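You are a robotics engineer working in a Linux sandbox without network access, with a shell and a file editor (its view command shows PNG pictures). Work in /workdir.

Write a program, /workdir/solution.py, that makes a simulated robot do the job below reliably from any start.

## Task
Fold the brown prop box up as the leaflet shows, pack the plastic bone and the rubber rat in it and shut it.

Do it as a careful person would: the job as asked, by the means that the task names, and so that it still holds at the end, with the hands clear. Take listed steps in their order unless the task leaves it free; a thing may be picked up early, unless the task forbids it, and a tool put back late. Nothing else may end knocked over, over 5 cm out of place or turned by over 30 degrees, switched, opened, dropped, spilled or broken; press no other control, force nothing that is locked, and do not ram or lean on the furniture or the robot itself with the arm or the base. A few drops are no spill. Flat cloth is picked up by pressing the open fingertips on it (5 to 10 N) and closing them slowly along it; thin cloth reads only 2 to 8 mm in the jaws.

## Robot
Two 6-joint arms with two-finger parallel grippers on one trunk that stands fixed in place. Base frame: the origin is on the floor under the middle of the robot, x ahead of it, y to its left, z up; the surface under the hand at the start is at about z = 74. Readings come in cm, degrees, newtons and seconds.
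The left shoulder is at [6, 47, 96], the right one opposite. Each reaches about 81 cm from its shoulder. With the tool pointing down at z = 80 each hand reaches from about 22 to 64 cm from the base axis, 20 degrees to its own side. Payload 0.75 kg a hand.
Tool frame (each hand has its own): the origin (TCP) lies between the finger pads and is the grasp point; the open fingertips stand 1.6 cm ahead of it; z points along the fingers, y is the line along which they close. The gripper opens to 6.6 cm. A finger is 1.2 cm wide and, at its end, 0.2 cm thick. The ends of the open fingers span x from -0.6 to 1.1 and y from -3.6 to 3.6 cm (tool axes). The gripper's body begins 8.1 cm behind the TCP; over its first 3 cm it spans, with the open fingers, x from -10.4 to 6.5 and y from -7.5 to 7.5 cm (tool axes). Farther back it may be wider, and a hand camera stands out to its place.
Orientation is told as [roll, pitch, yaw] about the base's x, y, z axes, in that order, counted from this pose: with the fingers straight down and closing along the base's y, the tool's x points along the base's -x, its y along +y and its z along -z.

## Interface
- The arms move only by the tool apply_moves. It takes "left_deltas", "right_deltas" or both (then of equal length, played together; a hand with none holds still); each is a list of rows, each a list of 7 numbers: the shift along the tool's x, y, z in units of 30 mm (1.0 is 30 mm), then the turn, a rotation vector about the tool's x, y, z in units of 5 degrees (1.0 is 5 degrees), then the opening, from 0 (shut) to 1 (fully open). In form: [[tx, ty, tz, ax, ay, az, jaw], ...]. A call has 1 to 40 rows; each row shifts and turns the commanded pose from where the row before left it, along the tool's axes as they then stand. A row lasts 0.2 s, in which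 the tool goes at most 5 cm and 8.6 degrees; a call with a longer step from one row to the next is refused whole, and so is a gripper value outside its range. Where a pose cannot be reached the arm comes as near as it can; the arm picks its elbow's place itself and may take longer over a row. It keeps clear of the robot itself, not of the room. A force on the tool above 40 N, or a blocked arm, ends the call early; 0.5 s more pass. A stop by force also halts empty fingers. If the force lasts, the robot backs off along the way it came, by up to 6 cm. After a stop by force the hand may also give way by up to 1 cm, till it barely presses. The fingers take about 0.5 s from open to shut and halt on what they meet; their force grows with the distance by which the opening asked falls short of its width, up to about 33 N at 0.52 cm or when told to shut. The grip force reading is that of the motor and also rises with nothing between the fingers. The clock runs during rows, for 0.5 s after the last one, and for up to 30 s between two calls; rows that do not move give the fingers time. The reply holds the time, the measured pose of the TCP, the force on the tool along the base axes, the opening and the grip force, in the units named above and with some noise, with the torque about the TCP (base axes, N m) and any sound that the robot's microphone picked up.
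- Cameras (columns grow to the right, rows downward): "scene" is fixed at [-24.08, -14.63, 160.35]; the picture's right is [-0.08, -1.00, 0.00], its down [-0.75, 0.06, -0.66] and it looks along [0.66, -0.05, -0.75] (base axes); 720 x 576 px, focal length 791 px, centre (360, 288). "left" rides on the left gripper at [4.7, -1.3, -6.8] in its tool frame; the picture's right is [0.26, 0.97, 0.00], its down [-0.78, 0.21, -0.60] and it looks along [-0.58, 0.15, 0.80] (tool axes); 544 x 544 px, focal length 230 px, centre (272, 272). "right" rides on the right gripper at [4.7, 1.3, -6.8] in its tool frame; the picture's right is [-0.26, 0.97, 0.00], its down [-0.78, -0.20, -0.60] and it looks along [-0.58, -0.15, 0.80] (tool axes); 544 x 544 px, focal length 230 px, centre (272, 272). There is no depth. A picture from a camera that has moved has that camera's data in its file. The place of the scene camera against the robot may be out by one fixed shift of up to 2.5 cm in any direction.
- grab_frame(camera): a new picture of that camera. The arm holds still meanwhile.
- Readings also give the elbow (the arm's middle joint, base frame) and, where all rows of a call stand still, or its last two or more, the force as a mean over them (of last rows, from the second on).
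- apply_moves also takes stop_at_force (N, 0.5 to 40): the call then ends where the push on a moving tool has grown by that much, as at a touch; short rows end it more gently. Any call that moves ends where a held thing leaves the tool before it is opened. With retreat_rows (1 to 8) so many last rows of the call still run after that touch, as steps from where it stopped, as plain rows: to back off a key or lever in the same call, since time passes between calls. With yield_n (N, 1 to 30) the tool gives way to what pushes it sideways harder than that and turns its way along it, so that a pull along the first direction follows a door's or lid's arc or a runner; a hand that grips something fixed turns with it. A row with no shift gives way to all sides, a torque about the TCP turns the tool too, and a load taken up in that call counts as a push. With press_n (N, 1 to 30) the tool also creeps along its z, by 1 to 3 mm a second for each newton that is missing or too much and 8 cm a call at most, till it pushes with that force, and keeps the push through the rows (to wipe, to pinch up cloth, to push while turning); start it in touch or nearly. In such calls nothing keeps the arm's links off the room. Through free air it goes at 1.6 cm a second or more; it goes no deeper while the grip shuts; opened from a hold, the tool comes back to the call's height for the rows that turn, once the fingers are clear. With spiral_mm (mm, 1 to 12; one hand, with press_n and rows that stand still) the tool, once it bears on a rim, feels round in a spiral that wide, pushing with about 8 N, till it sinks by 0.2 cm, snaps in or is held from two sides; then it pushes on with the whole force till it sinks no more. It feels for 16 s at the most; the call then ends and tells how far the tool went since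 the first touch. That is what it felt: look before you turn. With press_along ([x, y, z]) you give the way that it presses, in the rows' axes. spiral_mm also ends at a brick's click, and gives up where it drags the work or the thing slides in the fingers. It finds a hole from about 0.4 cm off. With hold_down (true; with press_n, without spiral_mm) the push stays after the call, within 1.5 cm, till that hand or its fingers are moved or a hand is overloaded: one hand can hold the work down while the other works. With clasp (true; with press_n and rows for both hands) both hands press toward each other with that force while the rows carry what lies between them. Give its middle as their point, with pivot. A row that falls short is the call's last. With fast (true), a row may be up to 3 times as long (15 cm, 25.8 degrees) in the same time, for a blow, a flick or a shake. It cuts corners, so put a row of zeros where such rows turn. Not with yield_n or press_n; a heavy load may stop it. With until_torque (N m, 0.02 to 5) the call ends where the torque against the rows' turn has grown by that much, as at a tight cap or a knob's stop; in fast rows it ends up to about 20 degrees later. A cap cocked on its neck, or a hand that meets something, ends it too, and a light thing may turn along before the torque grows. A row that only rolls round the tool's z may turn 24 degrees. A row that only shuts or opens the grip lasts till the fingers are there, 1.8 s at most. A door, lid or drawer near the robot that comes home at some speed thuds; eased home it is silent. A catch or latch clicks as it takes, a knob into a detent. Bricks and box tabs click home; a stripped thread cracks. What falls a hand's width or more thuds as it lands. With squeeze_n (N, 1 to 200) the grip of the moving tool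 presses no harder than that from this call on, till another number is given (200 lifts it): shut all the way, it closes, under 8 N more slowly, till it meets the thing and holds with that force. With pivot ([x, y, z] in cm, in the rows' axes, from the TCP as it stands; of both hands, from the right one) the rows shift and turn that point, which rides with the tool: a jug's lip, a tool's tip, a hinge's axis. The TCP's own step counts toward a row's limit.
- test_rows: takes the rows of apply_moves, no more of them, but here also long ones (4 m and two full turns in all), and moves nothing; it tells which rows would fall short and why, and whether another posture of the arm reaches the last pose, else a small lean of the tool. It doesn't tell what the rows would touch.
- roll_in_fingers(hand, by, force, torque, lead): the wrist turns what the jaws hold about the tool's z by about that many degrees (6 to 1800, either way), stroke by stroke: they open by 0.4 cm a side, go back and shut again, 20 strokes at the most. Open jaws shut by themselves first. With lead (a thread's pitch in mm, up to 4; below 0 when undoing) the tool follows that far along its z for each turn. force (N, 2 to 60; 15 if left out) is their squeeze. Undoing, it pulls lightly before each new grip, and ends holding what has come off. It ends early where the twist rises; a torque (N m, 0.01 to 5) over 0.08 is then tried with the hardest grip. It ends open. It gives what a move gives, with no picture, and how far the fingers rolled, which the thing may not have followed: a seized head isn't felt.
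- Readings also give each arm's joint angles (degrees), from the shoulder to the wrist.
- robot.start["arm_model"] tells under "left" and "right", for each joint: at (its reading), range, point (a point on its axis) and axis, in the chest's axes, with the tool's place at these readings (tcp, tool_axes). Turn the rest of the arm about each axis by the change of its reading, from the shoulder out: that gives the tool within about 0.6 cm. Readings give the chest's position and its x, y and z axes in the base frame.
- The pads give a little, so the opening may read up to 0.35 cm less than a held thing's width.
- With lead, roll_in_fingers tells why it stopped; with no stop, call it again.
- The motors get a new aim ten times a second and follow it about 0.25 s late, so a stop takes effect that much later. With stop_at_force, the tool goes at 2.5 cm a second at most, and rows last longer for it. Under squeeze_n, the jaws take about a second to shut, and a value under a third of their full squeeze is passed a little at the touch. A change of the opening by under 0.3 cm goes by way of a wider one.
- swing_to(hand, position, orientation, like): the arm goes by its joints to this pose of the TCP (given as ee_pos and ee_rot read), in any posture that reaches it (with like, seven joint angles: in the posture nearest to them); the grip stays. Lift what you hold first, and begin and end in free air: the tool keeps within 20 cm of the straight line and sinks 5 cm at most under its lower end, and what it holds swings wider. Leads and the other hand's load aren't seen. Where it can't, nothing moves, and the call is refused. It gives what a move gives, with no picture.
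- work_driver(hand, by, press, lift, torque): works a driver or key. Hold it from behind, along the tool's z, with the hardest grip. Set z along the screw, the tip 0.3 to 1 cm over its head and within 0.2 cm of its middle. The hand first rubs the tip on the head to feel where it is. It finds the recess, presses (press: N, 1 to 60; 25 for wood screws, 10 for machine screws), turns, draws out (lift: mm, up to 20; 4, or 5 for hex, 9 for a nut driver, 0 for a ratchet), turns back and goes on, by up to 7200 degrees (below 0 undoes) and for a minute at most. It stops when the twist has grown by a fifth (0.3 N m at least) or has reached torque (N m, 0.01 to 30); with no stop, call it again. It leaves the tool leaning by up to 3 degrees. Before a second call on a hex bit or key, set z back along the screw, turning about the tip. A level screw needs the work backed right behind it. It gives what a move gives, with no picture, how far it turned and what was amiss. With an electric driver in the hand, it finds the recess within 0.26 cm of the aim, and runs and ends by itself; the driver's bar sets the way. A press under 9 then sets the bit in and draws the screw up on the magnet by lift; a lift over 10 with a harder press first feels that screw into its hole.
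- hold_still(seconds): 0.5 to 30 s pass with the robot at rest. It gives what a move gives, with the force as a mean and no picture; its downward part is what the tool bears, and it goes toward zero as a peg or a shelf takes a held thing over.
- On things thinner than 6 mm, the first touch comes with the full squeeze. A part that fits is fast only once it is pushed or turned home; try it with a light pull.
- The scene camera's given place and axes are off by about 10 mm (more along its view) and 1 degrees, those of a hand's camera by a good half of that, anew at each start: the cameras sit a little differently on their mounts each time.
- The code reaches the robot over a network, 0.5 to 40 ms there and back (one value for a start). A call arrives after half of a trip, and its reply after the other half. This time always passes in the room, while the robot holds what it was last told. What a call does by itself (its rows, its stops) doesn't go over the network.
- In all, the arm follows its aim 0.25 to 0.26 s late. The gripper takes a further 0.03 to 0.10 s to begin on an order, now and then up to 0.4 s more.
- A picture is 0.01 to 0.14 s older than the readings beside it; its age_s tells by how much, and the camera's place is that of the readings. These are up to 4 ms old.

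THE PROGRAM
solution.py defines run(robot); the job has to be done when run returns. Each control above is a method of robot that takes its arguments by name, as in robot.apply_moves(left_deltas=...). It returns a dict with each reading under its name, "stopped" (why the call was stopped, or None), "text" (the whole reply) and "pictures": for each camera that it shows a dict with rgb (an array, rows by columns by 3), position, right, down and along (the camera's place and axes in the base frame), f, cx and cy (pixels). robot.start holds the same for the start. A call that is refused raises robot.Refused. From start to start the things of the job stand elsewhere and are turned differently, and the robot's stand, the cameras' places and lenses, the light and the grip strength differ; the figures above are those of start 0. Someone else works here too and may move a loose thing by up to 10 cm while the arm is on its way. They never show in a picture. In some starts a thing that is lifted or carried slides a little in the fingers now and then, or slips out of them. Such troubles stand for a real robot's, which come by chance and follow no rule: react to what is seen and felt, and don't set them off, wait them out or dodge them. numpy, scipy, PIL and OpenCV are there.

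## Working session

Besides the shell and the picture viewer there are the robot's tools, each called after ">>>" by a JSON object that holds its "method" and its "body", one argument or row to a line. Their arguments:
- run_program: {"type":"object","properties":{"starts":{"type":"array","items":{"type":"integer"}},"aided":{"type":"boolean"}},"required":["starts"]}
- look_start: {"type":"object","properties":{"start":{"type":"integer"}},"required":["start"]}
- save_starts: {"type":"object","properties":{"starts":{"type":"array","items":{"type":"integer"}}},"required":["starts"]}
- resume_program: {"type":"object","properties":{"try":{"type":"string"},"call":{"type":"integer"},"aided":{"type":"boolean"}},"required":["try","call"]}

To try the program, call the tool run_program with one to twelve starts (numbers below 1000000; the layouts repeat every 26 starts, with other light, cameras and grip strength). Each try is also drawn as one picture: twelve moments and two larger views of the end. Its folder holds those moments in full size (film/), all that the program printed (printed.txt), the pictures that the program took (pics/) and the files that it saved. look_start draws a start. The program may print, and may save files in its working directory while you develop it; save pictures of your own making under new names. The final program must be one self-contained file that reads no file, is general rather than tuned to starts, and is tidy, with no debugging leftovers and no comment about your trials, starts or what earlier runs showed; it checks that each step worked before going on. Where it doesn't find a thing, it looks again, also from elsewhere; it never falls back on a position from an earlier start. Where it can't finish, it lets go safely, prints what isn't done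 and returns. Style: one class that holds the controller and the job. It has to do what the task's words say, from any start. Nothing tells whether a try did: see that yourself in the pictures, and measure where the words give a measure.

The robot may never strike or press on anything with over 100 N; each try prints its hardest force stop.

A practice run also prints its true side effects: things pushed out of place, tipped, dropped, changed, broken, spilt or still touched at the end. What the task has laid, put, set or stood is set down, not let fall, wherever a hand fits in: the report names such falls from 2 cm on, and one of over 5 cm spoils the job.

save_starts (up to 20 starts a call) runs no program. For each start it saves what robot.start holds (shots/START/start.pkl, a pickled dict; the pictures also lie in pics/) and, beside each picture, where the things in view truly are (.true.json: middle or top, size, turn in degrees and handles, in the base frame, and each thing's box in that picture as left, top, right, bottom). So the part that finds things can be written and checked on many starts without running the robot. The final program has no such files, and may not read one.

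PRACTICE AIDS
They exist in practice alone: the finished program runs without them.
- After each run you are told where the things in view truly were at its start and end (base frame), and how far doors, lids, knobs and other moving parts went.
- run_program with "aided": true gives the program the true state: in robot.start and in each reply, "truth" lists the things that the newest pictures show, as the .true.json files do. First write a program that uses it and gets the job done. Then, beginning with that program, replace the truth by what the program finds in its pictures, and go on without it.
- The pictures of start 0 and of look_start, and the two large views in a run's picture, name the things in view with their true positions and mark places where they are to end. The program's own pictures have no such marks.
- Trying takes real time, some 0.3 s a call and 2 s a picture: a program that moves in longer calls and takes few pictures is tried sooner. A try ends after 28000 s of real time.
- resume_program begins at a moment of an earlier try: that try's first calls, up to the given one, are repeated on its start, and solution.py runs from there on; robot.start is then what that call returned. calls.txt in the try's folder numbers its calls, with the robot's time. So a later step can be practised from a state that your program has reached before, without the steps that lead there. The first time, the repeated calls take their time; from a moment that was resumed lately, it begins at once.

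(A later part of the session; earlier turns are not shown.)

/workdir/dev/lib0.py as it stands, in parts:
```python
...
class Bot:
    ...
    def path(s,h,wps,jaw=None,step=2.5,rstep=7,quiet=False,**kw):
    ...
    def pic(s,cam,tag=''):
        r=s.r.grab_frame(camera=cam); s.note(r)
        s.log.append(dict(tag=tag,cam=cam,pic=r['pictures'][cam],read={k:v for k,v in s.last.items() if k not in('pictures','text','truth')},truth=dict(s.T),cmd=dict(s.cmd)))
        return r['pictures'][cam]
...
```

```bash
cd /workdir; head -26 runs/004_start5/printed.txt | cut -c1-260; python3 -c "
import pickle
L=pickle.load(open('runs/004_start5/log.pkl','rb'))
for e in L[:22]: print(e['read']['left_joint angles'])
"
```

```text
3.2 r cmd [ 30. -40. 102.] err [0.31 0.14 0.16] [ 0.5  0.4 -0.1] F [11.6, 4.9, 5.3] 
5.9 l cmd [36.89 -5.47 89.54] err [-0.91  3.22  2.49] [ 4.9 -4.   6.2] F [-8.7, 8.9, -0.2] ['left hand out of reach, approached as far as the arm can: row 11 (row 11: the arm is stretched; short by 1.9 cm and 4.0 degrees)']
8.2 l cmd [35.88 -9.06 81.25] err [0.33 3.88 2.12] [ 4.4 -3.9  6.1] F [4.7, -7.6, 1.7] 
10.8 l cmd [33.78 -4.28 85.08] err [-0.69  3.3   0.75] [ 5.8 -3.3  6.5] F [9.4, -13.2, -5.2] 
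12.6 l cmd [37.25  2.32 83.52] err [-1.38  3.62  2.08] [ 5.5 -2.9  6.3] F [12.2, -17.1, -4.0] 
16.4 l cmd [32.63  1.34 83.49] err [-1.09  3.27  1.79] [ 5.7 -3.5  5.7] F [9.4, -14.9, -4.7] 
19.1 l cmd [35.77  0.59 87.99] err [-1.28  3.21  3.28] [ 4.1 -4.   6.8] F [-11.0, 17.7, -3.3] 
21.7 l cmd [39.89  0.39 81.56] err [-0.95  3.83  3.9 ] [ 4.2 -4.3  6.3] F [0.3, -1.6, 5.2] 
24.7 l cmd [33.22 -3.21 85.59] err [-0.71  3.18  2.81] [ 4.2 -4.2  6.1] F [-7.7, 19.9, -2.5] 
27.3 l cmd [32.04  6.97 88.08] err [-2.09  2.58  2.44] [ 5.3 -3.9  6.6] F [5.4, -13.2, -2.2] 
29.3 l cmd [38.18 -7.62 88.75] err [-1.18  4.11  2.62] [ 3.3 -5.3  5.9] F [-10.3, 16.4, -2.1] ['left hand out of reach, approached as far as the arm can: row 7 (row 7: the arm is stretched; short by 0.9 cm and 2.0 degrees)']
30.6 l cmd [ 36.67 -11.9   87.48] err [0.36 8.21 4.19] [ 2.6 -8.  -5.8] F [-0.5, 1.6, 2.1] ['left hand out of reach, approached as far as the arm can: row 1 (row 1: the arm is stretched; short by 2.2 cm and 6.0 degrees)']
32.6 l cmd [28.71 -2.07 89.67] err [1.39 8.99 2.41] [ 3.9 -7.  -5.2] F [6.5, -13.8, -0.7] 
36.2 l cmd [36.97 -1.85 81.22] err [1.84 8.65 4.65] [ 3.  -7.6 -6.4] F [-10.7, 11.9, 0.6] 
38.0 l cmd [ 31.04 -12.94  83.21] err [1.   9.14 3.69] [ 2.7 -7.7 -5.2] F [1.0, -1.2, 4.9] 
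39.6 l cmd [ 31.63 -13.81  82.48] err [1.06 9.26 3.24] [ 2.8 -8.1 -5.3] F [-9.3, 24.1, -1.2] 
40.8 l cmd [ 32.12 -10.53  81.05] err [1.32 9.33 1.64] [ 4.6 -7.1 -5.4] F [13.3, -22.4, -3.7] 
43.7 l cmd [39.33 -3.18 87.53] err [0.88 8.24 2.82] [ 4.1 -6.2 -5.5] F [-2.6, 1.2, -7.5] 
47.3 l cmd [ 28.73 -15.17  84.08] err [0.77 9.57 2.62] [ 2.8 -7.7 -5.5] F [-4.8, 17.9, 0.7] 
48.9 l cmd [34.13 -5.23 81.66] err [1.68 8.82 4.16] [ 2.6 -8.2 -5.8] F [-9.8, 13.5, -0.8] 
51.0 l cmd [ 34.52 -10.34  84.79] err [1.06 8.71 3.65] [ 2.9 -7.6 -4.9] F [-10.4, 18.6, -2.1] 
52.8 l cmd [27.83 -6.76 84.29] err [1.77 9.51 1.89] [ 4.2 -6.9 -4.9] F [6.5, -14.9, -5.4] 
55.6 l cmd [35.91 -5.27 83.83] err [1.34 8.53 4.31] [ 2.7 -7.5 -5.2] F [-12.8, 17.6, -2.7] 
59.6 l cmd [ 30.  32. 102.] err [2.65 8.04 4.48] [ 2.5 -6.7 -6.2] F [1.8, -0.2, -7.8] 
60.3 l cmd [ 30.  32. 102.] err [2.65 8.09 4.52] [ 2.5 -6.7 -6. ] F [3.3, -1.7, -5.8] ['left_mean force: [1.62, -1.59, -7.57]', 'right_mean force: [2.12, 0.33, 0.03]']
64.3 r cmd [ 45.33 -11.36  87.83] err [ 0.11 -0.1   0.28] [ 0.1 -0.  -0.8] F [-24.4, -15.2, -1.9] 
[48.3, 64.3, 0.0, 15.6, 32.6, 105.6, 19.4]
[60.3, 49.5, 0.0, 56.3, -1.3, 60.5, 67.0]
[52.5, 39.2, 0.0, 73.3, 26.5, 60.1, -21.7]
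[57.3, 32.7, 0.0, 82.5, -10.1, 58.4, -18.7]
[57.3, 23.0, 0.0, 103.5, 8.4, 29.7, 75.0]
[58.6, 33.3, 0.0, 69.5, -5.5, 74.4, 23.8]
[49.4, 34.0, 0.0, 81.7, 10.7, 49.7, -60.4]
[65.1, 37.8, 0.0, 68.1, -13.3, 69.1, 42.9]
[62.6, 8.1, 0.0, 117.0, -25.3, 27.8, -7.3]
[61.3, 60.8, 0.0, 18.4, -8.4, 98.9, -22.8]
[61.2, 63.1, 0.0, 13.2, -8.3, 101.4, -23.0]
[66.8, 12.9, 0.0, 106.0, -28.7, 41.3, -6.5]
[50.4, 28.7, 0.0, 90.3, 1.5, 43.5, 52.1]
[64.8, 29.6, 0.0, 93.4, -15.9, 20.9, 70.8]
[65.9, 51.4, 0.0, 47.6, -9.8, 77.8, 63.6]
[61.3, 46.1, 0.0, 63.3, -2.9, 66.6, 38.4]
[44.6, 34.2, 0.0, 71.8, 18.6, 65.6, -68.5]
[73.1, 36.9, 0.0, 77.6, -29.6, 47.0, 89.3]
[54.9, 37.8, 0.0, 72.2, 1.8, 66.0, 72.5]
[59.9, 45.9, 0.0, 52.4, -3.7, 77.4, 38.1]
[67.5, 21.4, 0.0, 108.8, -40.5, 22.1, 61.4]
[54.3, 38.7, 0.0, 66.1, 0.4, 71.4, -51.0]
```

```bash
cd /workdir; cat > maps.py <<'E'
import cv2, numpy as np, json, pickle
S=3.2; W,H=int(110*S),int(85*S)   # y from 50 to -60 (left to right), x from 90 to 5
def px(x,y): return (int((50-y)*S),int((90-x)*S))
tiles=[]
for i in range(26):
    p=pickle.load(open(f'shots/{i}/start.pkl','rb'))['pictures']['scene']
    K=np.array([[p['f'],0,p['cx']-.5],[0,p['f'],p['cy']-.5],[0,0,1]]); Rc=np.array([p['right'],p['down'],p['along']])
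    Hm=K@Rc@np.array([[0,-1/S,0],[-1/S,0,0],np.array([90,50,74])-p['position']]).T
    im=cv2.warpPerspective(cv2.GaussianBlur(p['rgb'],(0,0),.8),Hm,(W,H),flags=cv2.INTER_LINEAR|cv2.WARP_INVERSE_MAP)[...,::-1].copy()
    im=(im*(200/np.percentile(im,92))).clip(0,255).astype(np.uint8)
    for sy in (47,-47): cv2.circle(im,px(6,sy),int(60*S),(255,200,0),1)
    for x in range(20,90,10):
        for y in range(-50,50,10): cv2.circle(im,px(x,y),2 if y==0 else 1,(0,0,255),-1)
    cv2.putText(im,str(i),(4,20),0,.7,(0,255,0),2)
    tiles.append(im)
tiles+= [tiles[0]*0]*4
cv2.imwrite('v/maps.png',np.vstack([np.hstack(tiles[r*5:r*5+5]) for r in range(6)]))
E
python3 maps.py
```

```text
(no output)
```

View /workdir/v/maps.png

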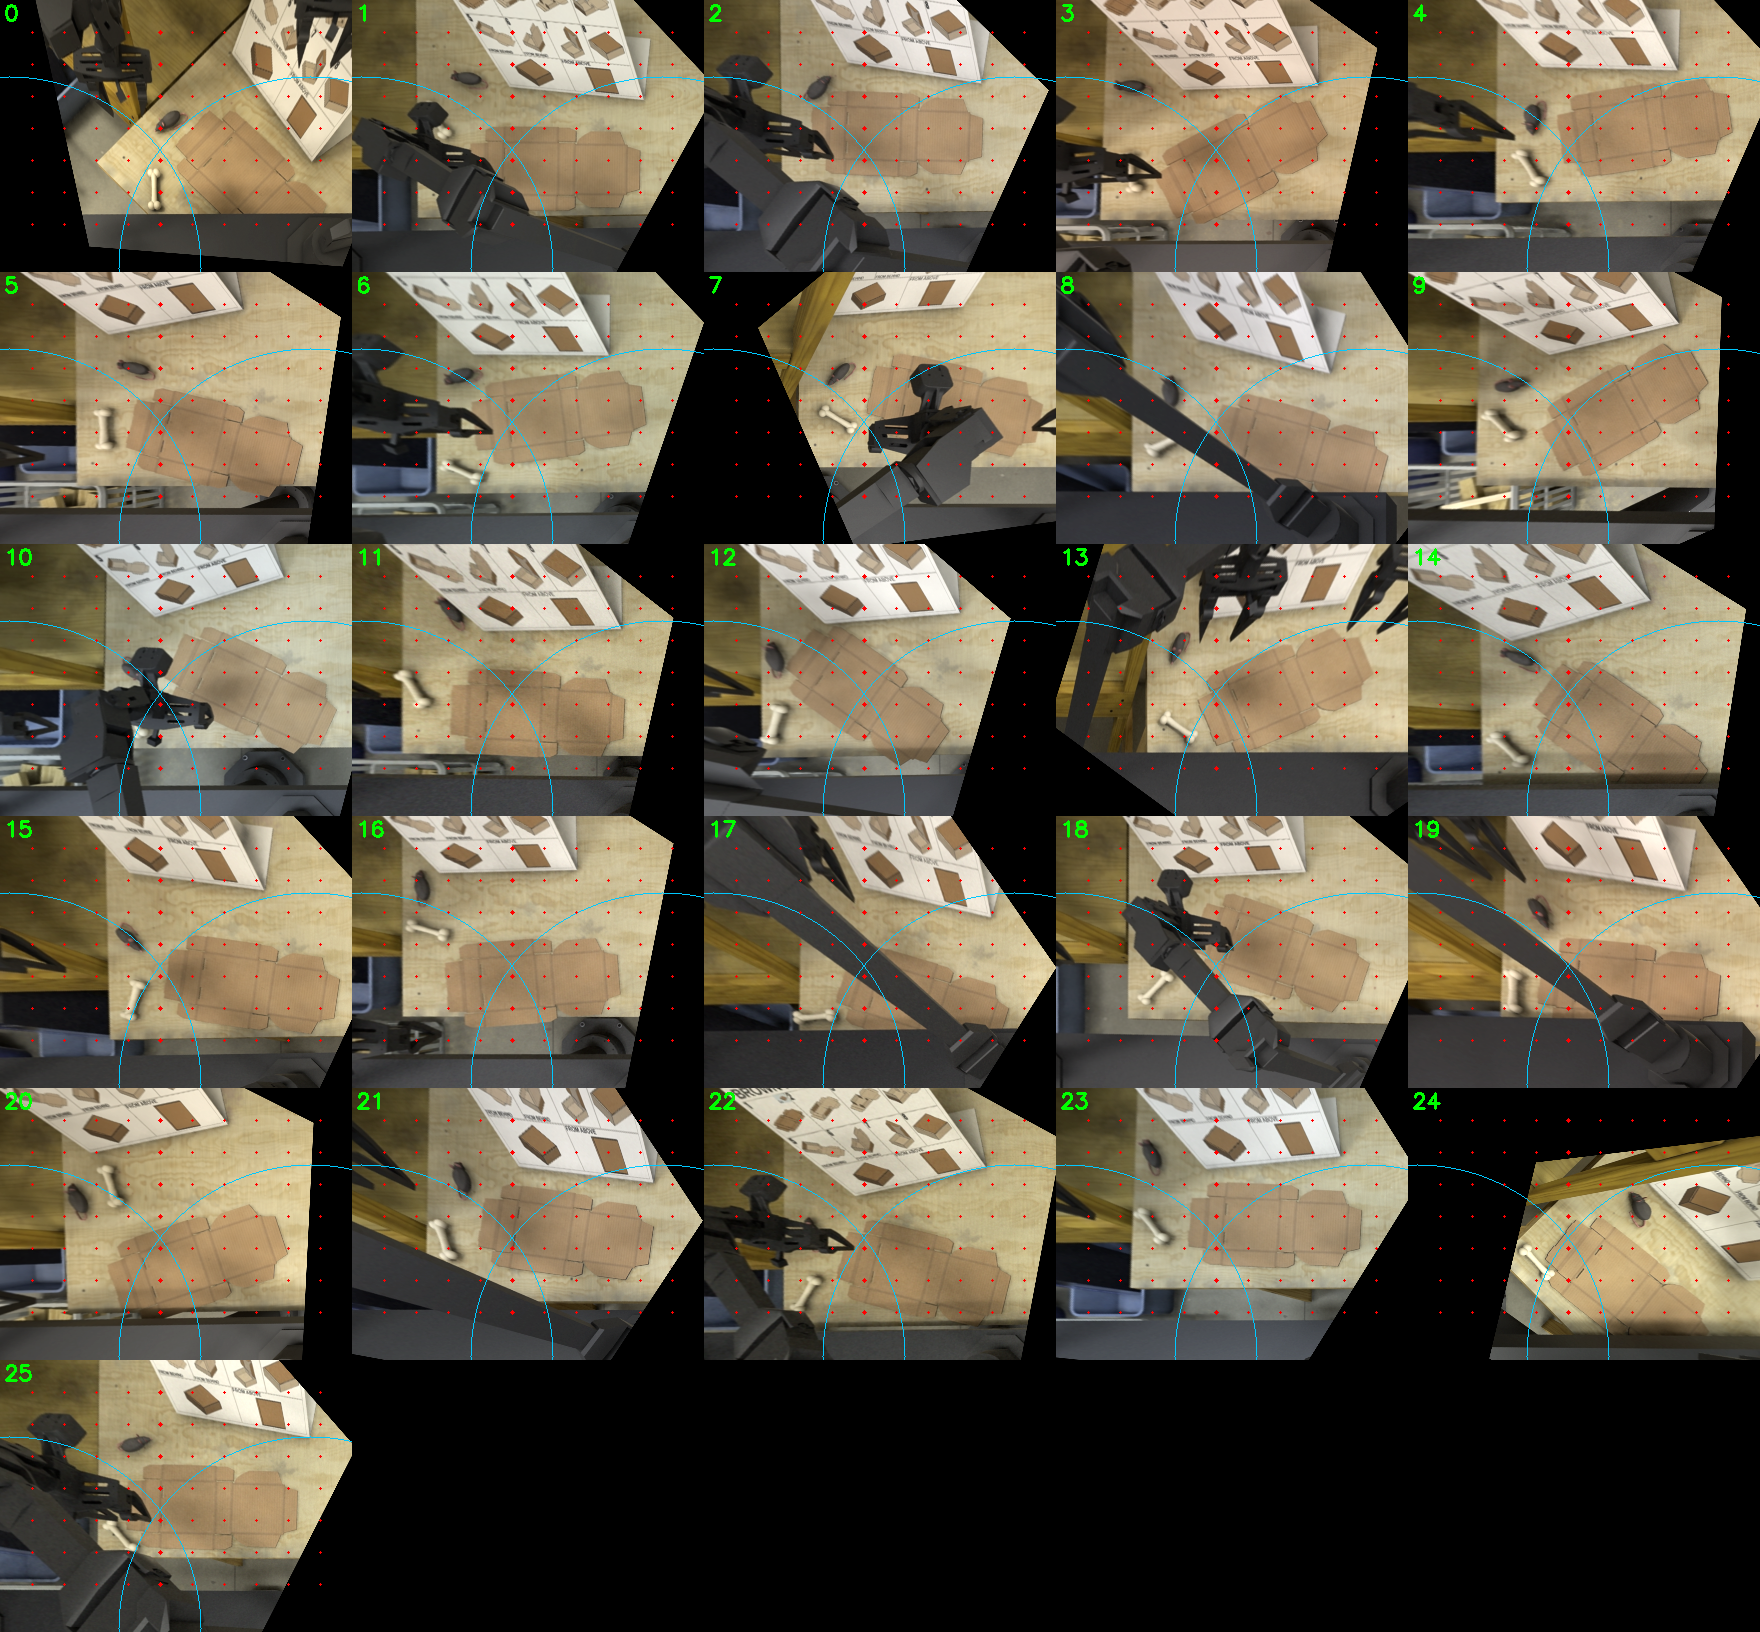

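```bash
cd /workdir; cat > dev/model.py <<'E'
import numpy as np, cv2
from scipy.spatial.transform import Rotation as Rot
def RV(v): return Rot.from_rotvec(np.radians(v)).as_matrix()
def VR(R): return np.degrees(Rot.from_matrix(R).as_rotvec())
def A(*a): return np.array(a,float)
def mirror(p): return [(-x,y) for x,y in p][::-1]
SIDE=[(8.15,-8.32),(13.05,-8.32),(13.05,8.33),(8.15,8.33)]
FEAR=[(8.42,8.33),(12.92,8.33),(12.92,11.9),(11.9,14.28),(8.42,14.28)]
BEAR=[(8.42,-8.32),(8.42,-14.0),(11.9,-14.0),(12.92,-12.0),(12.92,-8.32)]
WING=[(7.7,-14.3),(7.7,-29.3),(11.68,-27.75),(11.68,-18.85),(10.25,-16.5),(8.75,-14.9)]
PANELS={
 'base':(None,None,None,[(-8.15,-8.65),(8.15,-8.65),(8.15,8.67),(-8.15,8.67)]),
 'left side':('base',(8.15,0),(0,-1),SIDE),
 'right side':('base',(-8.15,0),(0,1),mirror(SIDE)),
 'left front ear':('left side',(0,8.33),(1,0),FEAR),
 'right front ear':('right side',(0,8.33),(1,0),mirror(FEAR)),
 'left back ear':('left side',(0,-8.32),(-1,0),BEAR),
 'right back ear':('right side',(0,-8.32),(-1,0),mirror(BEAR)),
 'front wall':('base',(0,8.67),(1,0),[(-8.15,8.67),(8.15,8.67),(8.15,13.56),(-8.15,13.56)]),
 'wall top':('front wall',(0,13.56),(1,0),[(-7.85,13.56),(7.85,13.56),(7.85,14.24),(-7.85,14.24)]),
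 'inner wall':('wall top',(0,14.24),(1,0),[(-7.85,14.24),(7.85,14.24),(7.66,18.82),(6.1,18.82),(6.1,19.1),(2.85,19.1),(2.85,18.82),(-2.85,18.82),(-2.85,19.1),(-6.1,19.1),(-6.1,18.82),(-7.66,18.82)]),
 'back wall':('base',(0,-8.65),(-1,0),[(-8.15,-13.55),(8.15,-13.55),(8.15,-8.65),(-8.15,-8.65)]),
 'lid':('back wall',(0,-13.55),(-1,0),[(-7.7,-29.84),(7.7,-29.84),(7.7,-13.55),(-7.7,-13.55)]),
 'left lid wing':('lid',(7.7,0),(0,-1),WING),
 'right lid wing':('lid',(-7.7,0),(0,1),mirror(WING)),
 'lid flap':('lid',(0,-29.84),(-1,0),[(-5.95,-33.95),(5.95,-33.95),(6.96,-29.84),(-6.96,-29.84)]),
}
def panel_frames(ang):
    T={'base':(np.eye(3),A(0,0,0.15))}
    for n,(par,piv,ax,_) in PANELS.items():
        if par:
            R,t=T[par]; Q=RV(A(*ax,0)*ang.get(n,0)); p=A(*piv,0)
            T[n]=(R@Q,t+R@(p-Q@p))
    return T
def draw(rgb,Rc,c,o,F,ang,f=230.1,cx=272,cy=272,col=(0,255,0),s=1):
    T=panel_frames(ang)
    for n,(par,piv,ax,poly) in PANELS.items():
        R,t=T[n]; P=np.array([(x,y,.15) for x,y in poly]); P=np.concatenate([np.linspace(P[i],P[(i+1)%len(P)],12) for i in range(len(P))])
        Q=((P@R.T+t)@F.T+o-c)@Rc.T
        ok=Q[:,2]>1; uv=((Q[:,:2]/np.maximum(Q[:,2:],1)*f+[cx,cy])*s-.5)
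        for i in range(len(P)-1):
            if ok[i] and ok[i+1]: cv2.line(rgb,tuple((uv[i]*16).astype(int).tolist()),tuple((uv[i+1]*16).astype(int).tolist()),col,1,cv2.LINE_AA,4)
    return rgb
E
cat > t1.py <<'E'
import sys,pickle; sys.path.insert(0,'dev')
from model import *
L=pickle.load(open('runs/004_start5/log.pkl','rb'))
ims=[]
for e in [L[i] for i in (0,1,4,5,24,25,28,33)]:
    p=e['pic']; b=e['truth']['brown prop box']
    ims.append(draw(p['rgb'].copy(),np.array([p['right'],p['down'],p['along']]),p['position'],A(*b['centre'][:2],74),RV([0,0,b['yaw']+180]),{}))
cv2.imwrite('v/a.png',np.vstack([np.hstack(ims[:4]),np.hstack(ims[4:])])[...,::-1])
E
python3 t1.py
```

```text
(no output)
```

View /workdir/v/a.png

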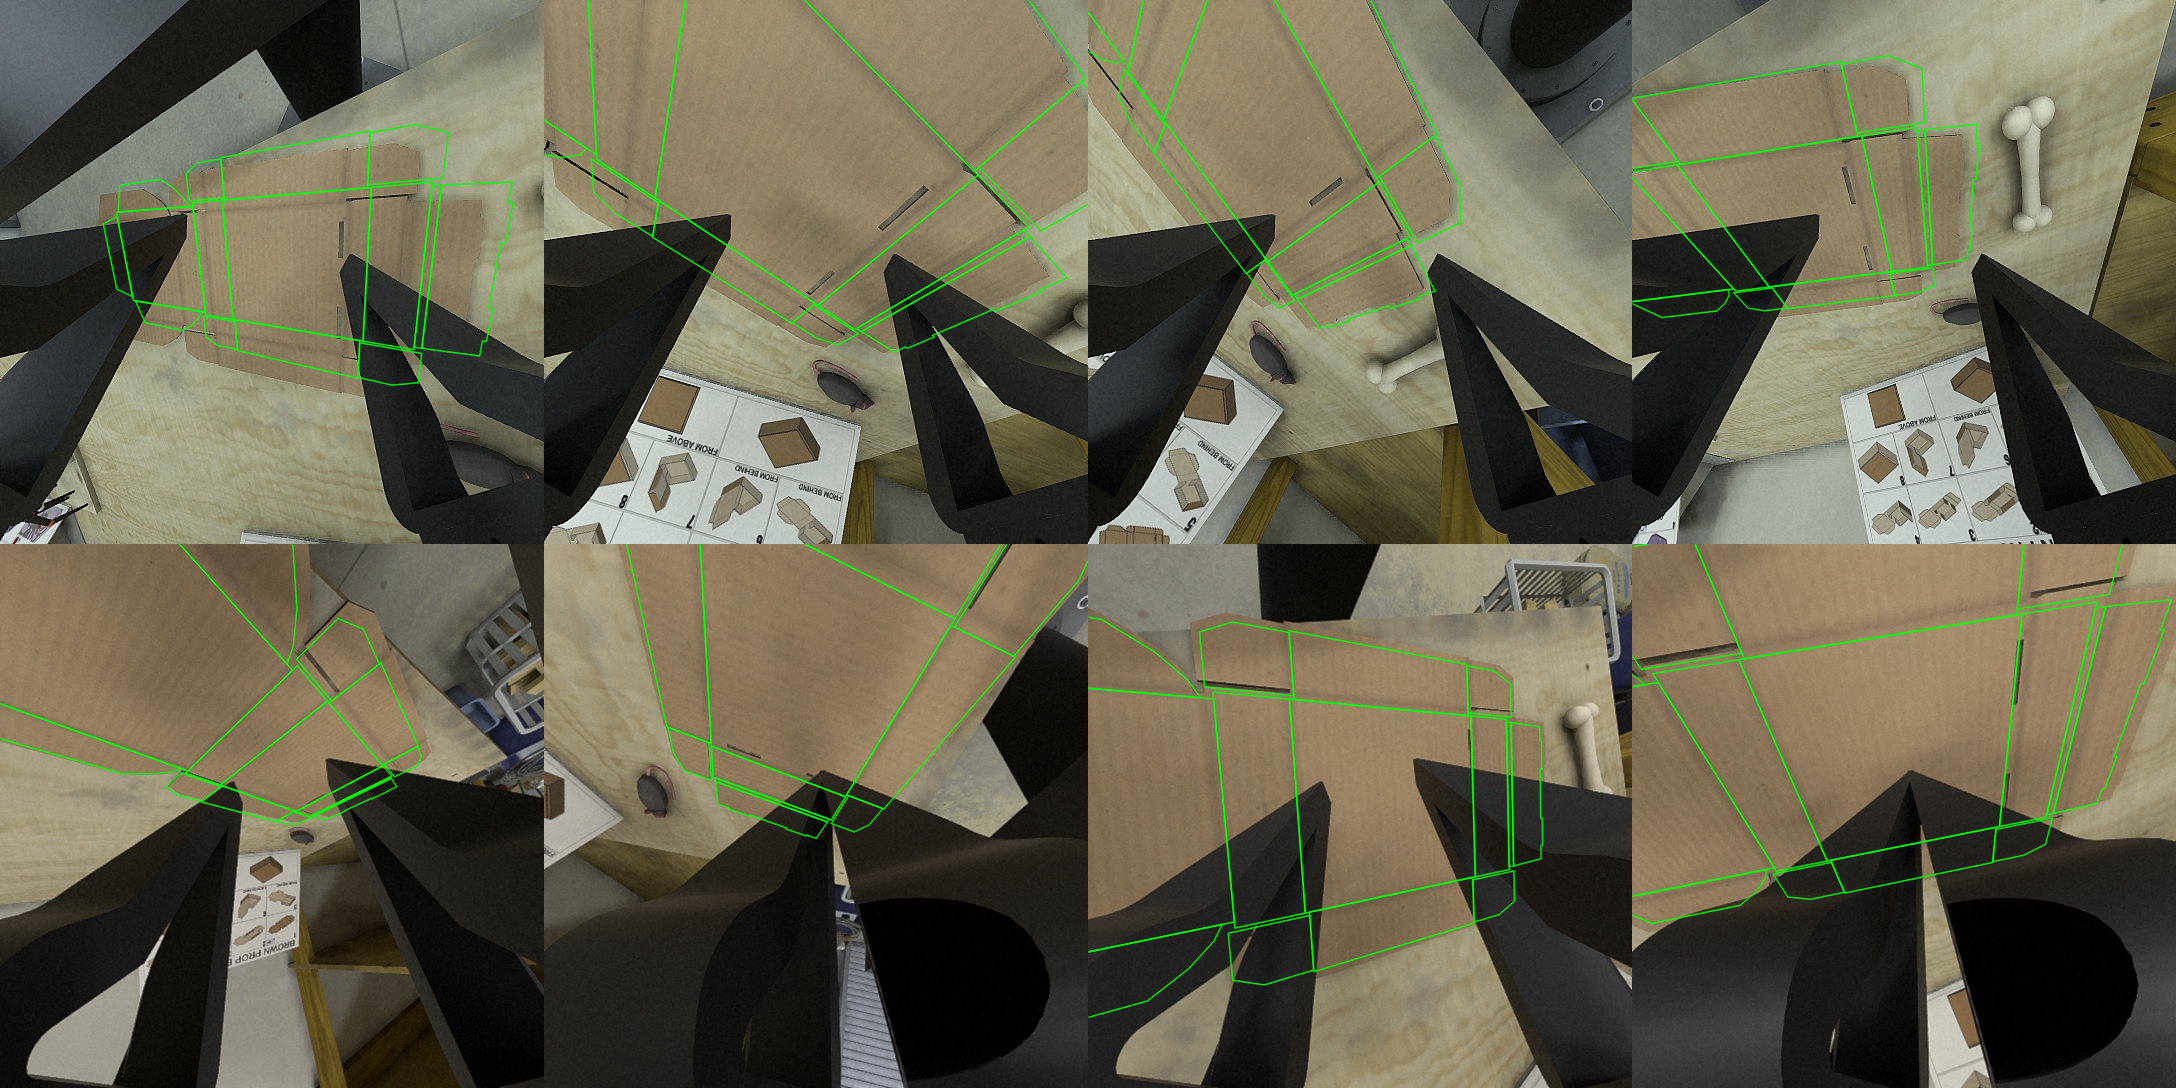

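```bash
cd /workdir; cat > dev/fit0.py <<'E'
from model import *
from scipy.ndimage import map_coordinates
def flat_samples(step=.5):
    sil=[];cre=[]
    polys={n:np.array(v[3]) for n,v in PANELS.items()}
    for n,P in polys.items():
        for i in range(len(P)):
            a,b=P[i],P[(i+1)%len(P)]; L=np.linalg.norm(b-a); d=(b-a)/L; nr=A(d[1],-d[0])
            if L<.8: continue
            k=max(1,int(L/step))
            for s in (np.arange(k)+.5)/k:
                if min(s,1-s)*L<.25: continue
                p=a+s*(b-a)
                ins=lambda q:any(cv2.pointPolygonTest(Q.astype(np.float32),tuple(map(float,q)),False)>0 for Q in polys.values())
                if not any(ins(p+nr*e) for e in (.1,.4,.8)): sil.append([*p,*nr])
                elif ins(p+nr*.05) and n not in('wall top','inner wall') and (nr[0]+nr[1])>0 and abs(p[1]-13.56)>.1: cre.append([*p,*nr])
    return np.array(sil),np.array(cre)
SIL,CRE=flat_samples()
def feats(rgb):
    I=rgb.astype(np.float32)+4
    lum=I.mean(2); ref=np.percentile(lum,85)
    ch=np.log(cv2.GaussianBlur(I[...,0],(0,0),.8)/cv2.GaussianBlur(I[...,1],(0,0),.8))
    dark=cv2.morphologyEx((lum<.36*ref).astype(np.uint8),cv2.MORPH_OPEN,np.ones((7,7),np.uint8))
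    dark=cv2.dilate(dark,np.ones((7,7),np.uint8))
    return ch,np.log(lum),dark
def proj(P,R,c,f,cx,cy):
    Q=(P-c)@R.T; return Q[:,:2]/np.maximum(Q[:,2:],.5)*f+[cx-.5,cy-.5],Q
def fit(pic,R,c,sig=(1.2,4.),verbose=False):
    """R,c: camera in the box frame"""
    ch,lum,dark=feats(pic['rgb']); f,cx,cy=pic['f'],pic['cx'],pic['cy']; H,W=ch.shape
    R0,c0=R.copy(),c.copy()
    for it,(rng,sg) in enumerate([(40,14),(40,10),(30,7),(20,5),(14,3),(10,2),(8,1.3),(6,1),(6,1)]):
        rows=[]
        for kind,S in (('s',SIL),('c',CRE)):
            if kind=='c' and it<3: continue
            N=np.c_[S[:,2:],0*S[:,0]]
            P=np.c_[S[:,:2],0*S[:,0]+.3]
            if kind=='s': P[:,2]=np.where(((c-P)*N).sum(1)>0,0,.3)
            uv,Q=proj(P,R,c,f,cx,cy); T=np.cross(N,[0,0,1])
            t=proj(P+T*.05,R,c,f,cx,cy)[0]-uv; t/=np.linalg.norm(t,axis=1,keepdims=True)+1e-9
            n=np.c_[t[:,1],-t[:,0]]; dn=((proj(P+N*.05,R,c,f,cx,cy)[0]-uv)*n).sum(1)/.05; n*=np.sign(dn)[:,None]; sc=abs(dn)
            ok=(Q[:,2]>2)&(uv[:,0]>3)&(uv[:,0]<W-4)&(uv[:,1]>3)&(uv[:,1]<H-4)
            uv,Q,n,t,sc=uv[ok],Q[ok],n[ok],t[ok],sc[ok]
            d=np.arange(-rng,rng+.1,.5)
            def prof(im,off):
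                G=uv[:,None,None]+n[:,None,None]*(d[None,:,None,None]+np.reshape(off,(-1,1,1,1)))+t[:,None,None]*np.array([-2,0,2.])[None,None,:,None]
                return cv2.remap(im,G[...,0].reshape(len(uv),-1).astype(np.float32),G[...,1].reshape(len(uv),-1).astype(np.float32),cv2.INTER_LINEAR,borderMode=cv2.BORDER_REPLICATE).reshape(G.shape[:3]).mean(2)
            if len(uv)==0: continue
            bad=prof(dark.astype(np.float32),0)>.1
            if kind=='s':
                s=(prof(ch,-1)+prof(ch,-2)-prof(ch,1)-prof(ch,2))/2/.04
                if rng<10: s=(prof(ch,-1)-prof(ch,1))/.03
            else:
                w=np.maximum(sc*.35,1.5); lb=cv2.GaussianBlur(lum,(0,0),1.2)
                s=((prof(lb,w)+prof(lb,-w))/2-prof(lb,0)-.5*abs(prof(lb,w)-prof(lb,-w)))/.025
            s=np.where(bad,0,s).clip(0,None)
            pk=(s>=np.roll(s,1,1))&(s>np.roll(s,-1,1))&(s>1)
            sc_=np.where(pk,np.minimum(s,3)*np.exp(-d**2/2/(sg*2)**2),0)
            j=sc_.argmax(1); good=(sc_.max(1)>.1)&(j>0)&(j<len(d)-1); j=j.clip(1,len(d)-2); i=np.arange(len(j))
            a,b_,c_=s[i,j-1],s[i,j],s[i,j+1]; r=d[j]+.25*(a-c_)/np.minimum(a-2*b_+c_,-1e-6)
            gq=np.c_[n*f/Q[:,2:],-(n*Q[:,:2]).sum(1)*f/Q[:,2]**2]@R   # d pixel / d point
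            Pw=Q@R
            J=np.c_[-gq,-np.cross(Pw,gq)*np.pi/180]
            s0=sg*(1 if kind=='s' else np.maximum(1,sc*.12))
            w=1/(1+(r/s0)**2)**(1 if it<3 else 2)/s0**2*.3
            rows.append((J[good],r[good],w[good]))
        J,r,w=[np.concatenate(x) for x in zip(*rows)]
        x0=np.r_[c-c0,VR(R.T@R0)]; Pi=np.diag([1/sig[0]**2]*3+[1/sig[1]**2]*3)
        Hh=J.T@(J*w[:,None]); dx=np.linalg.solve(Hh+Pi,J.T@(w*r)-Pi@x0)
        c=c+dx[:3]; R=(RV(dx[3:])@R.T).T
    return R,c,Hh,(abs(r)<1.5).sum(),np.median(abs(r))
E
cat > t2.py <<'E'
import sys,pickle,json; sys.path.insert(0,'dev')
from fit0 import *
np.set_printoptions(precision=2,suppress=True,linewidth=170)
def boxframe(T):
    # least squares on all pivots, finer than the rounded yaw
    piv={'left side':(8.15,0),'right side':(-8.15,0),'front wall':(0,8.67),'back wall':(0,-8.65),'lid':(0,-13.55),'inner wall':(0,14.24),'wall top':(0,13.56),'lid flap':(0,-29.84),'left lid wing':(7.7,-21.72),'right lid wing':(-7.7,-21.72),'left back ear':(10.68,-8.32),'right back ear':(-10.68,-8.32),'left front ear':(10.68,8.33),'right front ear':(-10.68,8.33)}
    a=np.array([complex(*v) for k,v in piv.items() if k in T]); b=np.array([complex(*T[k]['pivot'][:2]) for k in piv if k in T])
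    r=((b-b.mean())*np.conj(a-a.mean())).sum(); r/=abs(r); o=b.mean()-r*a.mean()
    return A(o.real,o.imag,74),RV([0,0,np.degrees(np.angle(r))])
if __name__=='__main__':
  for run in sys.argv[1:]:
    L=pickle.load(open(f'runs/{run}/log.pkl','rb')); o,F=boxframe(L[-1]['truth']); ims=[];out=[]
    for k,e in enumerate(L):
        p=e['pic']; Rc=np.array([p['right'],p['down'],p['along']]); 
        R,c,Hh,n,med=fit(p,Rc@F,F.T@(p['position']-o))
        Rw=R@F.T; cw=o+F@c; sd=np.sqrt(np.diag(np.linalg.inv(Hh+1e-6*np.eye(6))))
        if k%4==0: print(k,e['cam'],n,round(med,2),cw-p['position'],VR(Rw.T@Rc),sd)
        out.append(dict(cam=e['cam'],read=e['read'],Rc=Rc,c=p['position'],Rw=Rw,cw=cw,H=np.kron(np.eye(2),F)@Hh@np.kron(np.eye(2),F.T),n=n,med=med))
        ims.append(cv2.resize(draw(p['rgb'].copy(),Rw,cw,o,F,{}),None,fx=.4,fy=.4,interpolation=cv2.INTER_AREA))
    pickle.dump(out,open(f'runs/{run}/fit.pkl','wb'))
    ims+=[ims[0]*0]*(-len(ims)%9)
    cv2.imwrite('v/a.png',np.vstack([np.hstack(ims[i:i+9]) for i in range(0,len(ims),9)])[...,::-1])
E
time python3 t2.py 004_start15 004_start5
```

```text
0 left 289 0.29 [ 1.23  0.18 -0.3 ] [-1.97  0.71 -1.8 ] [0.23 0.13 0.19 0.25 0.4  0.1 ]
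4 left 110 0.36 [ 0.89  0.66 -0.99] [1.08 0.12 0.85] [0.14 0.24 0.3  0.54 0.47 0.23]
8 left 298 0.24 [ 0.88 -0.71 -0.24] [0.07 1.72 0.01] [0.17 0.11 0.28 0.19 0.26 0.19]
12 left 76 0.18 [ 0.92  0.21 -0.49] [0.92 0.04 0.74] [0.81 0.52 0.58 1.23 1.13 0.52]
16 left 361 0.23 [ 0.33 -1.02 -0.26] [-1.82  1.34 -0.82] [0.18 0.08 0.19 0.16 0.31 0.12]
20 left 125 0.4 [ 1.37 -0.07 -0.14] [0.59 0.12 1.08] [0.11 0.26 0.2  0.49 0.3  0.35]
24 right 262 0.36 [-0.1   0.01 -0.1 ] [-1.44 -1.23 -0.57] [0.09 0.09 0.09 0.15 0.23 0.11]
28 right 227 0.32 [-0.15  0.64 -0.67] [-0.7  -1.78 -0.25] [0.11 0.07 0.03 0.14 0.25 0.13]
32 right 235 0.56 [-0.63  0.83 -0.15] [1.8  0.54 1.84] [0.03 0.09 0.08 0.17 0.17 0.15]
36 right 265 0.44 [-0.13  0.44 -0.38] [ 1.48 -1.94  0.27] [0.06 0.07 0.06 0.14 0.16 0.09]
40 right 259 0.4 [-0.06  0.59 -0.12] [ 1.71 -1.41  0.99] [0.06 0.06 0.06 0.09 0.19 0.09]
0 left 354 0.36 [-0.05  0.9  -0.8 ] [ 2.86  1.85 -0.19] [0.12 0.1  0.07 0.18 0.24 0.08]
4 left 199 0.34 [ 0.33  0.28 -0.69] [1.83 1.76 1.34] [0.07 0.1  0.1  0.2  0.26 0.16]
8 left 294 0.33 [ 0.34  0.67 -0.92] [ 1.4  -0.29  2.33] [0.08 0.06 0.14 0.12 0.23 0.12]
12 left 141 0.36 [ 0.15  0.42 -0.64] [1.6  1.27 1.45] [0.14 0.11 0.13 0.28 0.44 0.19]
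16 left 359 0.32 [ 0.17  0.44 -0.4 ] [0.9  1.27 1.03] [0.12 0.04 0.06 0.1  0.25 0.08]
20 left 253 0.47 [ 0.7   0.63 -0.79] [ 1.86 -0.12  2.88] [0.03 0.07 0.07 0.12 0.14 0.12]
24 right 266 0.35 [ 1.05 -0.05 -0.52] [ 1.2   0.32 -0.54] [0.1  0.08 0.09 0.14 0.23 0.14]
28 right 223 0.38 [ 0.18  0.02 -0.83] [ 0.61  0.29 -0.49] [0.12 0.08 0.04 0.17 0.26 0.15]
32 right 240 0.52 [ 0.98 -0.61 -0.47] [ 0.59  0.18 -0.53] [0.04 0.07 0.08 0.15 0.17 0.13]
36 right 234 0.45 [ 0.07 -0.58 -0.81] [ 0.12  0.22 -0.29] [0.07 0.11 0.06 0.23 0.18 0.1 ]
40 right 245 0.47 [ 0.52 -0.73 -0.75] [ 0.35  0.21 -0.57] [0.06 0.05 0.07 0.08 0.22 0.1 ]
numpy/_core/fromnumeric.py:3860: RuntimeWarning: Mean of empty slice.
  return _methods._mean(a, axis=axis, dtype=dtype,
numpy/_core/_methods.py:144: RuntimeWarning: invalid value encountered in scalar divide
  ret = ret.dtype.type(ret / rcount)

real	0m10.227s
user	0m10.162s
sys	0m0.366s
```

View /workdir/v/a.png

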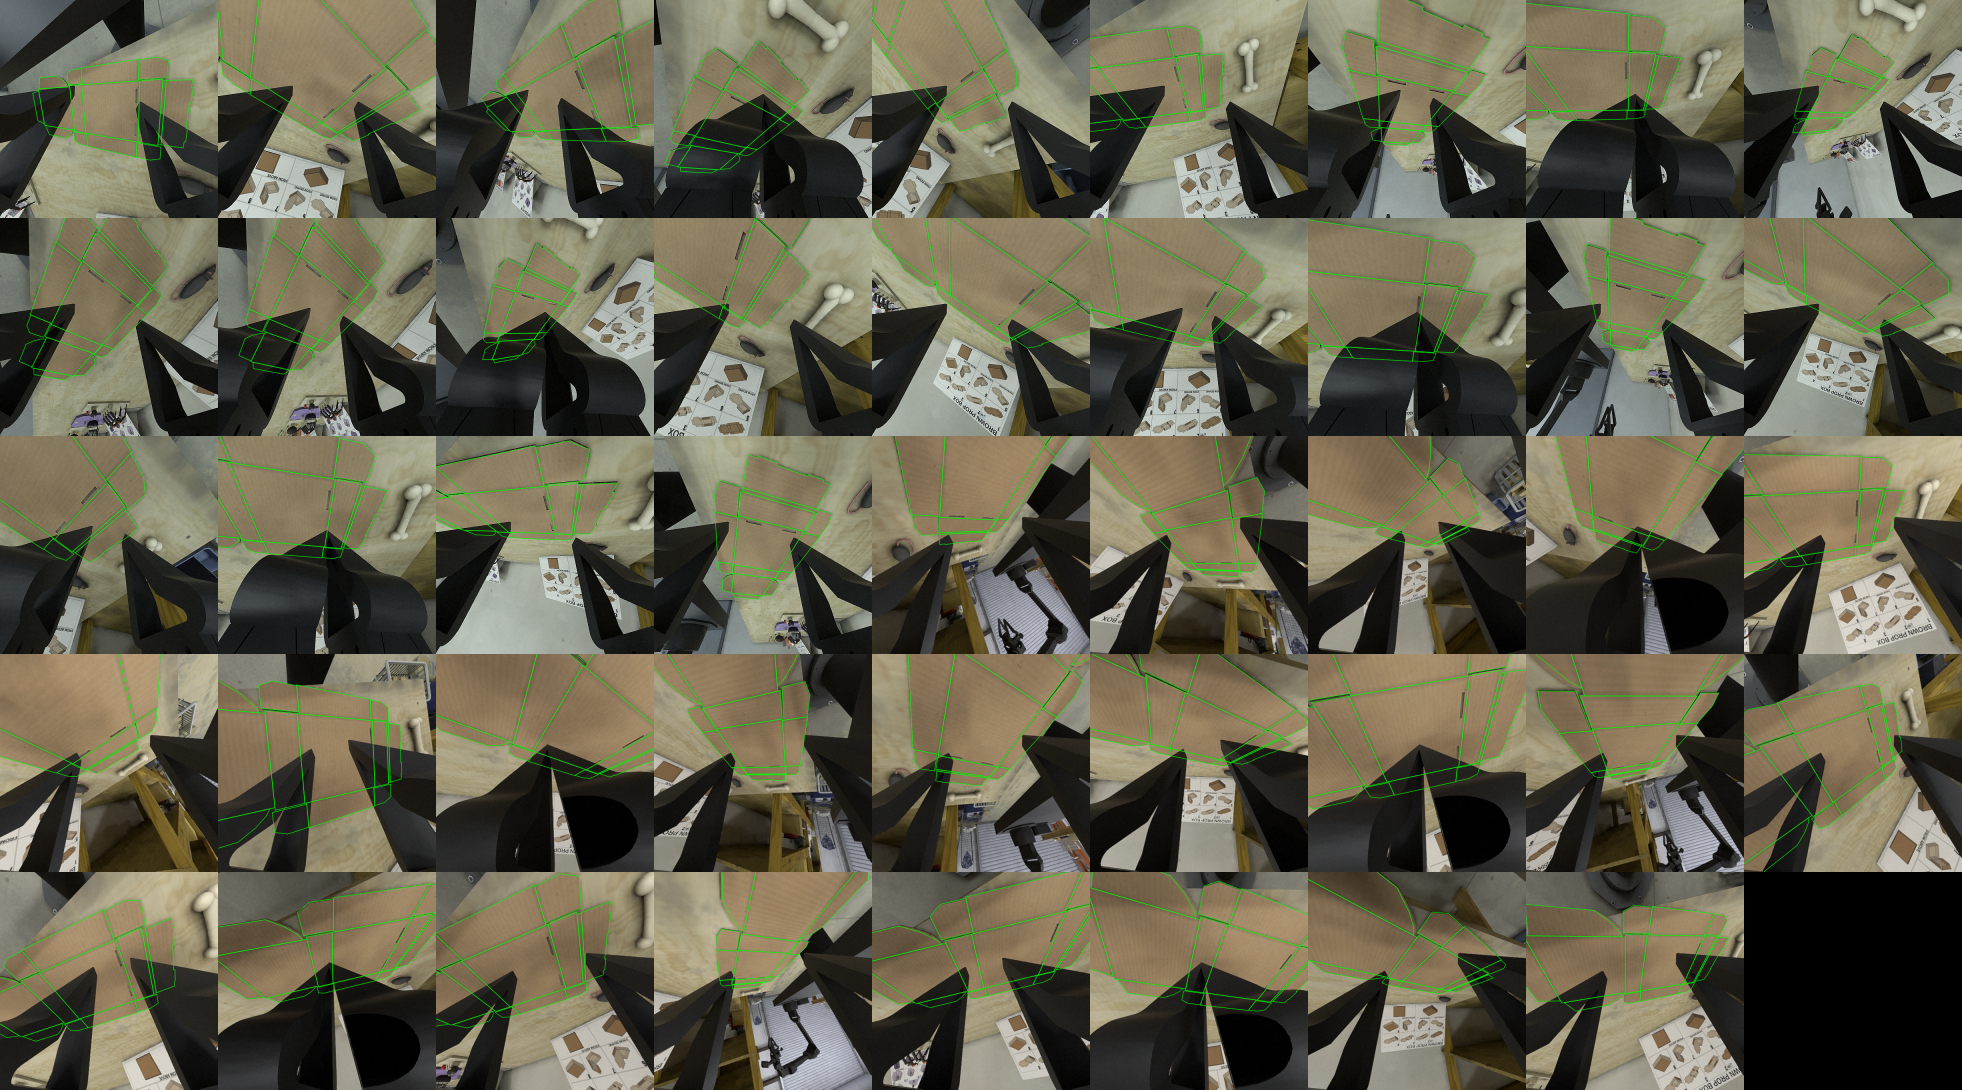

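```bash
cd /workdir; cat > t3.py <<'E'
import sys,pickle; sys.path.insert(0,'dev')
from model import *
np.set_printoptions(precision=2,suppress=True,linewidth=170)
R0=np.diag([-1.,1,-1])
def rot(rpy): return Rot.from_euler('xyz',rpy,degrees=True).as_matrix()@R0
J6=[0,1,3,4,5,6]
def fk(m,q):
    R=np.eye(3);t=A(0,0,96.01);ax=[];pt=[]
    for j in J6:
        a=np.array(m['axis'][j]);a/=np.linalg.norm(a);p=np.array(m['point'][j])
        ax.append(R@a);pt.append(R@p+t)
        Q=RV(a*(q[j]-m['at'][j])); t=t+R@(p-Q@p); R=R@Q
    return R@np.array(m['tcp'])+t,R@np.array(m['tool_axes']).T,np.array(ax),np.array(pt)
def grav(p,R,ax,pt):
    ms=[(0.8,(pt[1]+pt[2])/2+(pt[2]-pt[1])*.2,1),(0.32,(pt[2]+pt[3])/2,2),(0.41,(pt[3]+pt[4])/2,3),(0.12,(pt[4]+pt[5])/2,4),(0.6,p+R@A(-1.,0,-11),5)]
    return np.array([sum(m*9.81*ax[j]@np.cross(c-pt[j],[0,0,-1])/100 for m,c,k in ms if k>=j) for j in range(6)])
if __name__=='__main__':
 for run in sys.argv[1:]:
  st=run.split('start')[1]; AM=pickle.load(open(f'shots/{int(st)%26}/start.pkl','rb'))['arm_model']
  D=pickle.load(open(f'runs/{run}/fit.pkl','rb'))
  for h in ('left','right'):
    E=[e for e in D if e['cam']==h]; rows=[]; prev=np.array(AM[h]['at'])
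    for e in E:
        q=np.array(e['read'][h+'_joint angles']); p,R,ax,pt=fk(AM[h],q)
        dq=(q-prev)[J6]; prev=q
        if not e['n']>100: continue
        y=np.r_[e['cw']-e['c'],VR(e['Rw'].T@e['Rc'])]
        Jq=np.vstack([np.cross(ax,e['c']-pt).T*np.pi/180,ax.T]); Jm=np.kron(np.eye(2),R)
        tau=grav(p,R,ax,pt)
        C=np.linalg.inv(e['H']+1e-3*np.eye(6))+np.diag([.02**2]*3+[.05**2]*3)
        rows.append((y,C,Jq,Jm,tau,dq,p-e['read'][h+'_ee_pos'],R,q[J6]))
    print(run,h,len(rows),'fk err',np.abs([r[6] for r in rows]).max())
    for name in ['m','om','omg','omgs','omgd','omgsd','omgk','omgsdk']:
        X=[];Y=[];Wt=[]
        for y,C,Jq,Jm,tau,dq,_,R,q in rows:
            B={'o':(Jq,[3]*6),'m':(Jm,[.5]*3+[1]*3),'g':(Jq*tau,[.5,.5,.5,3,3,3]),'s':(Jq*np.tanh(tau/.02),[1]*6),'d':(Jq*np.sign(dq),[1]*6),'k':(Jq*(q-np.mean([r[8] for r in rows],0))/57,[2]*6)}
            X.append(np.hstack([B[k][0] for k in name])); pr=np.concatenate([B[k][1] for k in name]); Y.append(y); Wt.append(np.linalg.inv(C))
        Hh=np.diag(1/pr**2)+sum(x.T@w@x for x,w in zip(X,Wt)); th=np.linalg.solve(Hh,sum(x.T@w@y for x,w,y in zip(X,Wt,Y)))
        res=np.array([y-x@th for x,y in zip(X,Y)]); chi=np.mean([r@w@r for r,w in zip(res,Wt)])/6
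        tip=np.array([r[:3]+np.cross(np.radians(r[3:]),rw[7]@A(-4.7,0,8.4)) for r,rw in zip(res,rows)])
        print(f'  {name:7s} chi2 {chi:6.1f} tip',tip.std(0),'rot',res[:,3:].std(0), th if name in('omgs','omgsd') else '')
E
python3 t3.py 004_start5 004_start15
```

```text
004_start5 left 22 fk err 0.08588544433091272
  m       chi2  165.6 tip [0.39 0.16 0.25] rot [0.53 1.35 0.5 ] 
  om      chi2   14.6 tip [0.11 0.11 0.2 ] rot [0.35 0.31 0.2 ] 
  omg     chi2   11.8 tip [0.1  0.1  0.22] rot [0.34 0.24 0.17] 
  omgs    chi2    8.7 tip [0.07 0.1  0.21] rot [0.26 0.23 0.19] [-0.89  0.    1.27  0.57  5.29  0.33  0.1   0.01  0.05 -0.57  0.22  0.03  0.    0.12 -0.68 -0.25  0.56  1.33  0.    0.    0.14 -0.04 -3.26  0.35]
  omgd    chi2   11.1 tip [0.1  0.09 0.22] rot [0.32 0.26 0.19] 
  omgsd   chi2    8.4 tip [0.08 0.1  0.21] rot [0.26 0.25 0.19] [-0.89  0.18  1.34  0.58  5.15  0.38  0.14  0.01 -0.01 -0.55  0.2   0.09  0.    0.11 -0.73 -0.23  0.63  0.93  0.    0.02  0.15 -0.07 -3.15  0.38 -0.06  0.02 -0.02 -0.07
  0.01 -0.05]
  omgk    chi2    7.8 tip [0.09 0.09 0.16] rot [0.26 0.27 0.17] 
  omgsdk  chi2    6.0 tip [0.08 0.08 0.15] rot [0.23 0.28 0.16] 
004_start5 right 22 fk err 0.07553953136347502
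  m       chi2   15.7 tip [0.1  0.13 0.1 ] rot [0.41 0.33 0.26] 
  om      chi2    1.2 tip [0.07 0.06 0.07] rot [0.17 0.2  0.13] 
  omg     chi2    1.0 tip [0.07 0.06 0.07] rot [0.16 0.21 0.11] 
  omgs    chi2    1.0 tip [0.07 0.06 0.07] rot [0.16 0.21 0.1 ] [-0.32 -0.26  0.04  0.94  0.12 -0.58 -0.34 -0.59  0.91 -0.11 -0.55  0.27  0.    0.01  0.04 -0.13 -0.14  0.97  0.   -0.03  0.    0.03  0.   -0.2 ]
  omgd    chi2    0.9 tip [0.06 0.06 0.06] rot [0.16 0.21 0.1 ] 
  omgsd   chi2    0.9 tip [0.06 0.06 0.06] rot [0.16 0.21 0.1 ] [-0.32 -0.23  0.02  0.94  0.1  -0.57 -0.33 -0.6   0.88 -0.13 -0.55  0.26  0.    0.02  0.04 -0.35 -0.31  0.55  0.   -0.03  0.    0.02  0.02 -0.2  -0.01 -0.03 -0.04 -0.04
 -0.04  0.02]
  omgk    chi2    0.9 tip [0.06 0.07 0.07] rot [0.15 0.21 0.12] 
  omgsdk  chi2    0.8 tip [0.06 0.07 0.07] rot [0.15 0.21 0.11] 
004_start15 left 13 fk err 0.058683548402694186
  m       chi2   81.1 tip [0.39 0.35 0.32] rot [0.4  0.68 1.05] 
  om      chi2    0.6 tip [0.13 0.09 0.2 ] rot [0.15 0.46 0.15] 
  omg     chi2    0.5 tip [0.13 0.09 0.19] rot [0.15 0.45 0.15] 
  omgs    chi2    0.5 tip [0.13 0.09 0.19] rot [0.15 0.45 0.15] [-0.88  0.2  -0.36  2.57  0.38 -1.87 -1.01  0.21  0.57 -0.38 -0.97  0.24  0.   -0.02  0.03 -0.04  0.05 -2.03  0.    0.02 -0.04 -0.02 -0.01  0.07]
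  omgd    chi2    0.4 tip [0.12 0.07 0.19] rot [0.15 0.42 0.13] 
  omgsd   chi2    0.4 tip [0.12 0.07 0.19] rot [0.14 0.42 0.14] [-0.88  0.33 -0.55  2.52  0.33 -1.83 -0.95  0.23  0.49 -0.28 -1.02  0.21  0.   -0.02  0.07 -0.48 -0.35 -0.7   0.    0.04 -0.06  0.02 -0.01 -0.01 -0.08 -0.05 -0.06 -0.08
 -0.03  0.02]
  omgk    chi2    0.4 tip [0.12 0.08 0.19] rot [0.15 0.44 0.13] 
  omgsdk  chi2    0.4 tip [0.11 0.07 0.19] rot [0.15 0.43 0.13] 
004_start15 right 22 fk err 0.07105846538503258
  m       chi2  162.1 tip [0.26 0.35 0.29] rot [1.37 0.88 0.57] 
  om      chi2    4.0 tip [0.11 0.11 0.11] rot [0.17 0.24 0.17] 
  omg     chi2    2.1 tip [0.09 0.11 0.07] rot [0.19 0.28 0.11] 
  omgs    chi2    2.0 tip [0.09 0.11 0.07] rot [0.2  0.27 0.1 ] [ 0.72 -1.02  1.05 -0.27 -2.69  0.32 -0.23  0.31  0.21  0.07  0.03 -0.13  0.    0.1  -0.02  0.62 -0.23 -0.37  0.   -0.11  0.12 -0.03  0.06 -0.15]
  omgd    chi2    1.8 tip [0.08 0.1  0.06] rot [0.19 0.27 0.11] 
  omgsd   chi2    1.8 tip [0.08 0.1  0.06] rot [0.2  0.27 0.1 ] [ 0.72 -0.98  1.21 -0.3  -2.7   0.31 -0.23  0.31  0.19  0.04  0.   -0.1   0.    0.1  -0.08  0.54 -0.25 -1.18  0.   -0.11  0.13 -0.05  0.06 -0.16  0.02 -0.04 -0.06 -0.03
 -0.06  0.04]
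  omgk    chi2    1.7 tip [0.08 0.09 0.07] rot [0.18 0.29 0.15] 
  omgsdk  chi2    1.5 tip [0.08 0.09 0.07] rot [0.18 0.27 0.15] 
```

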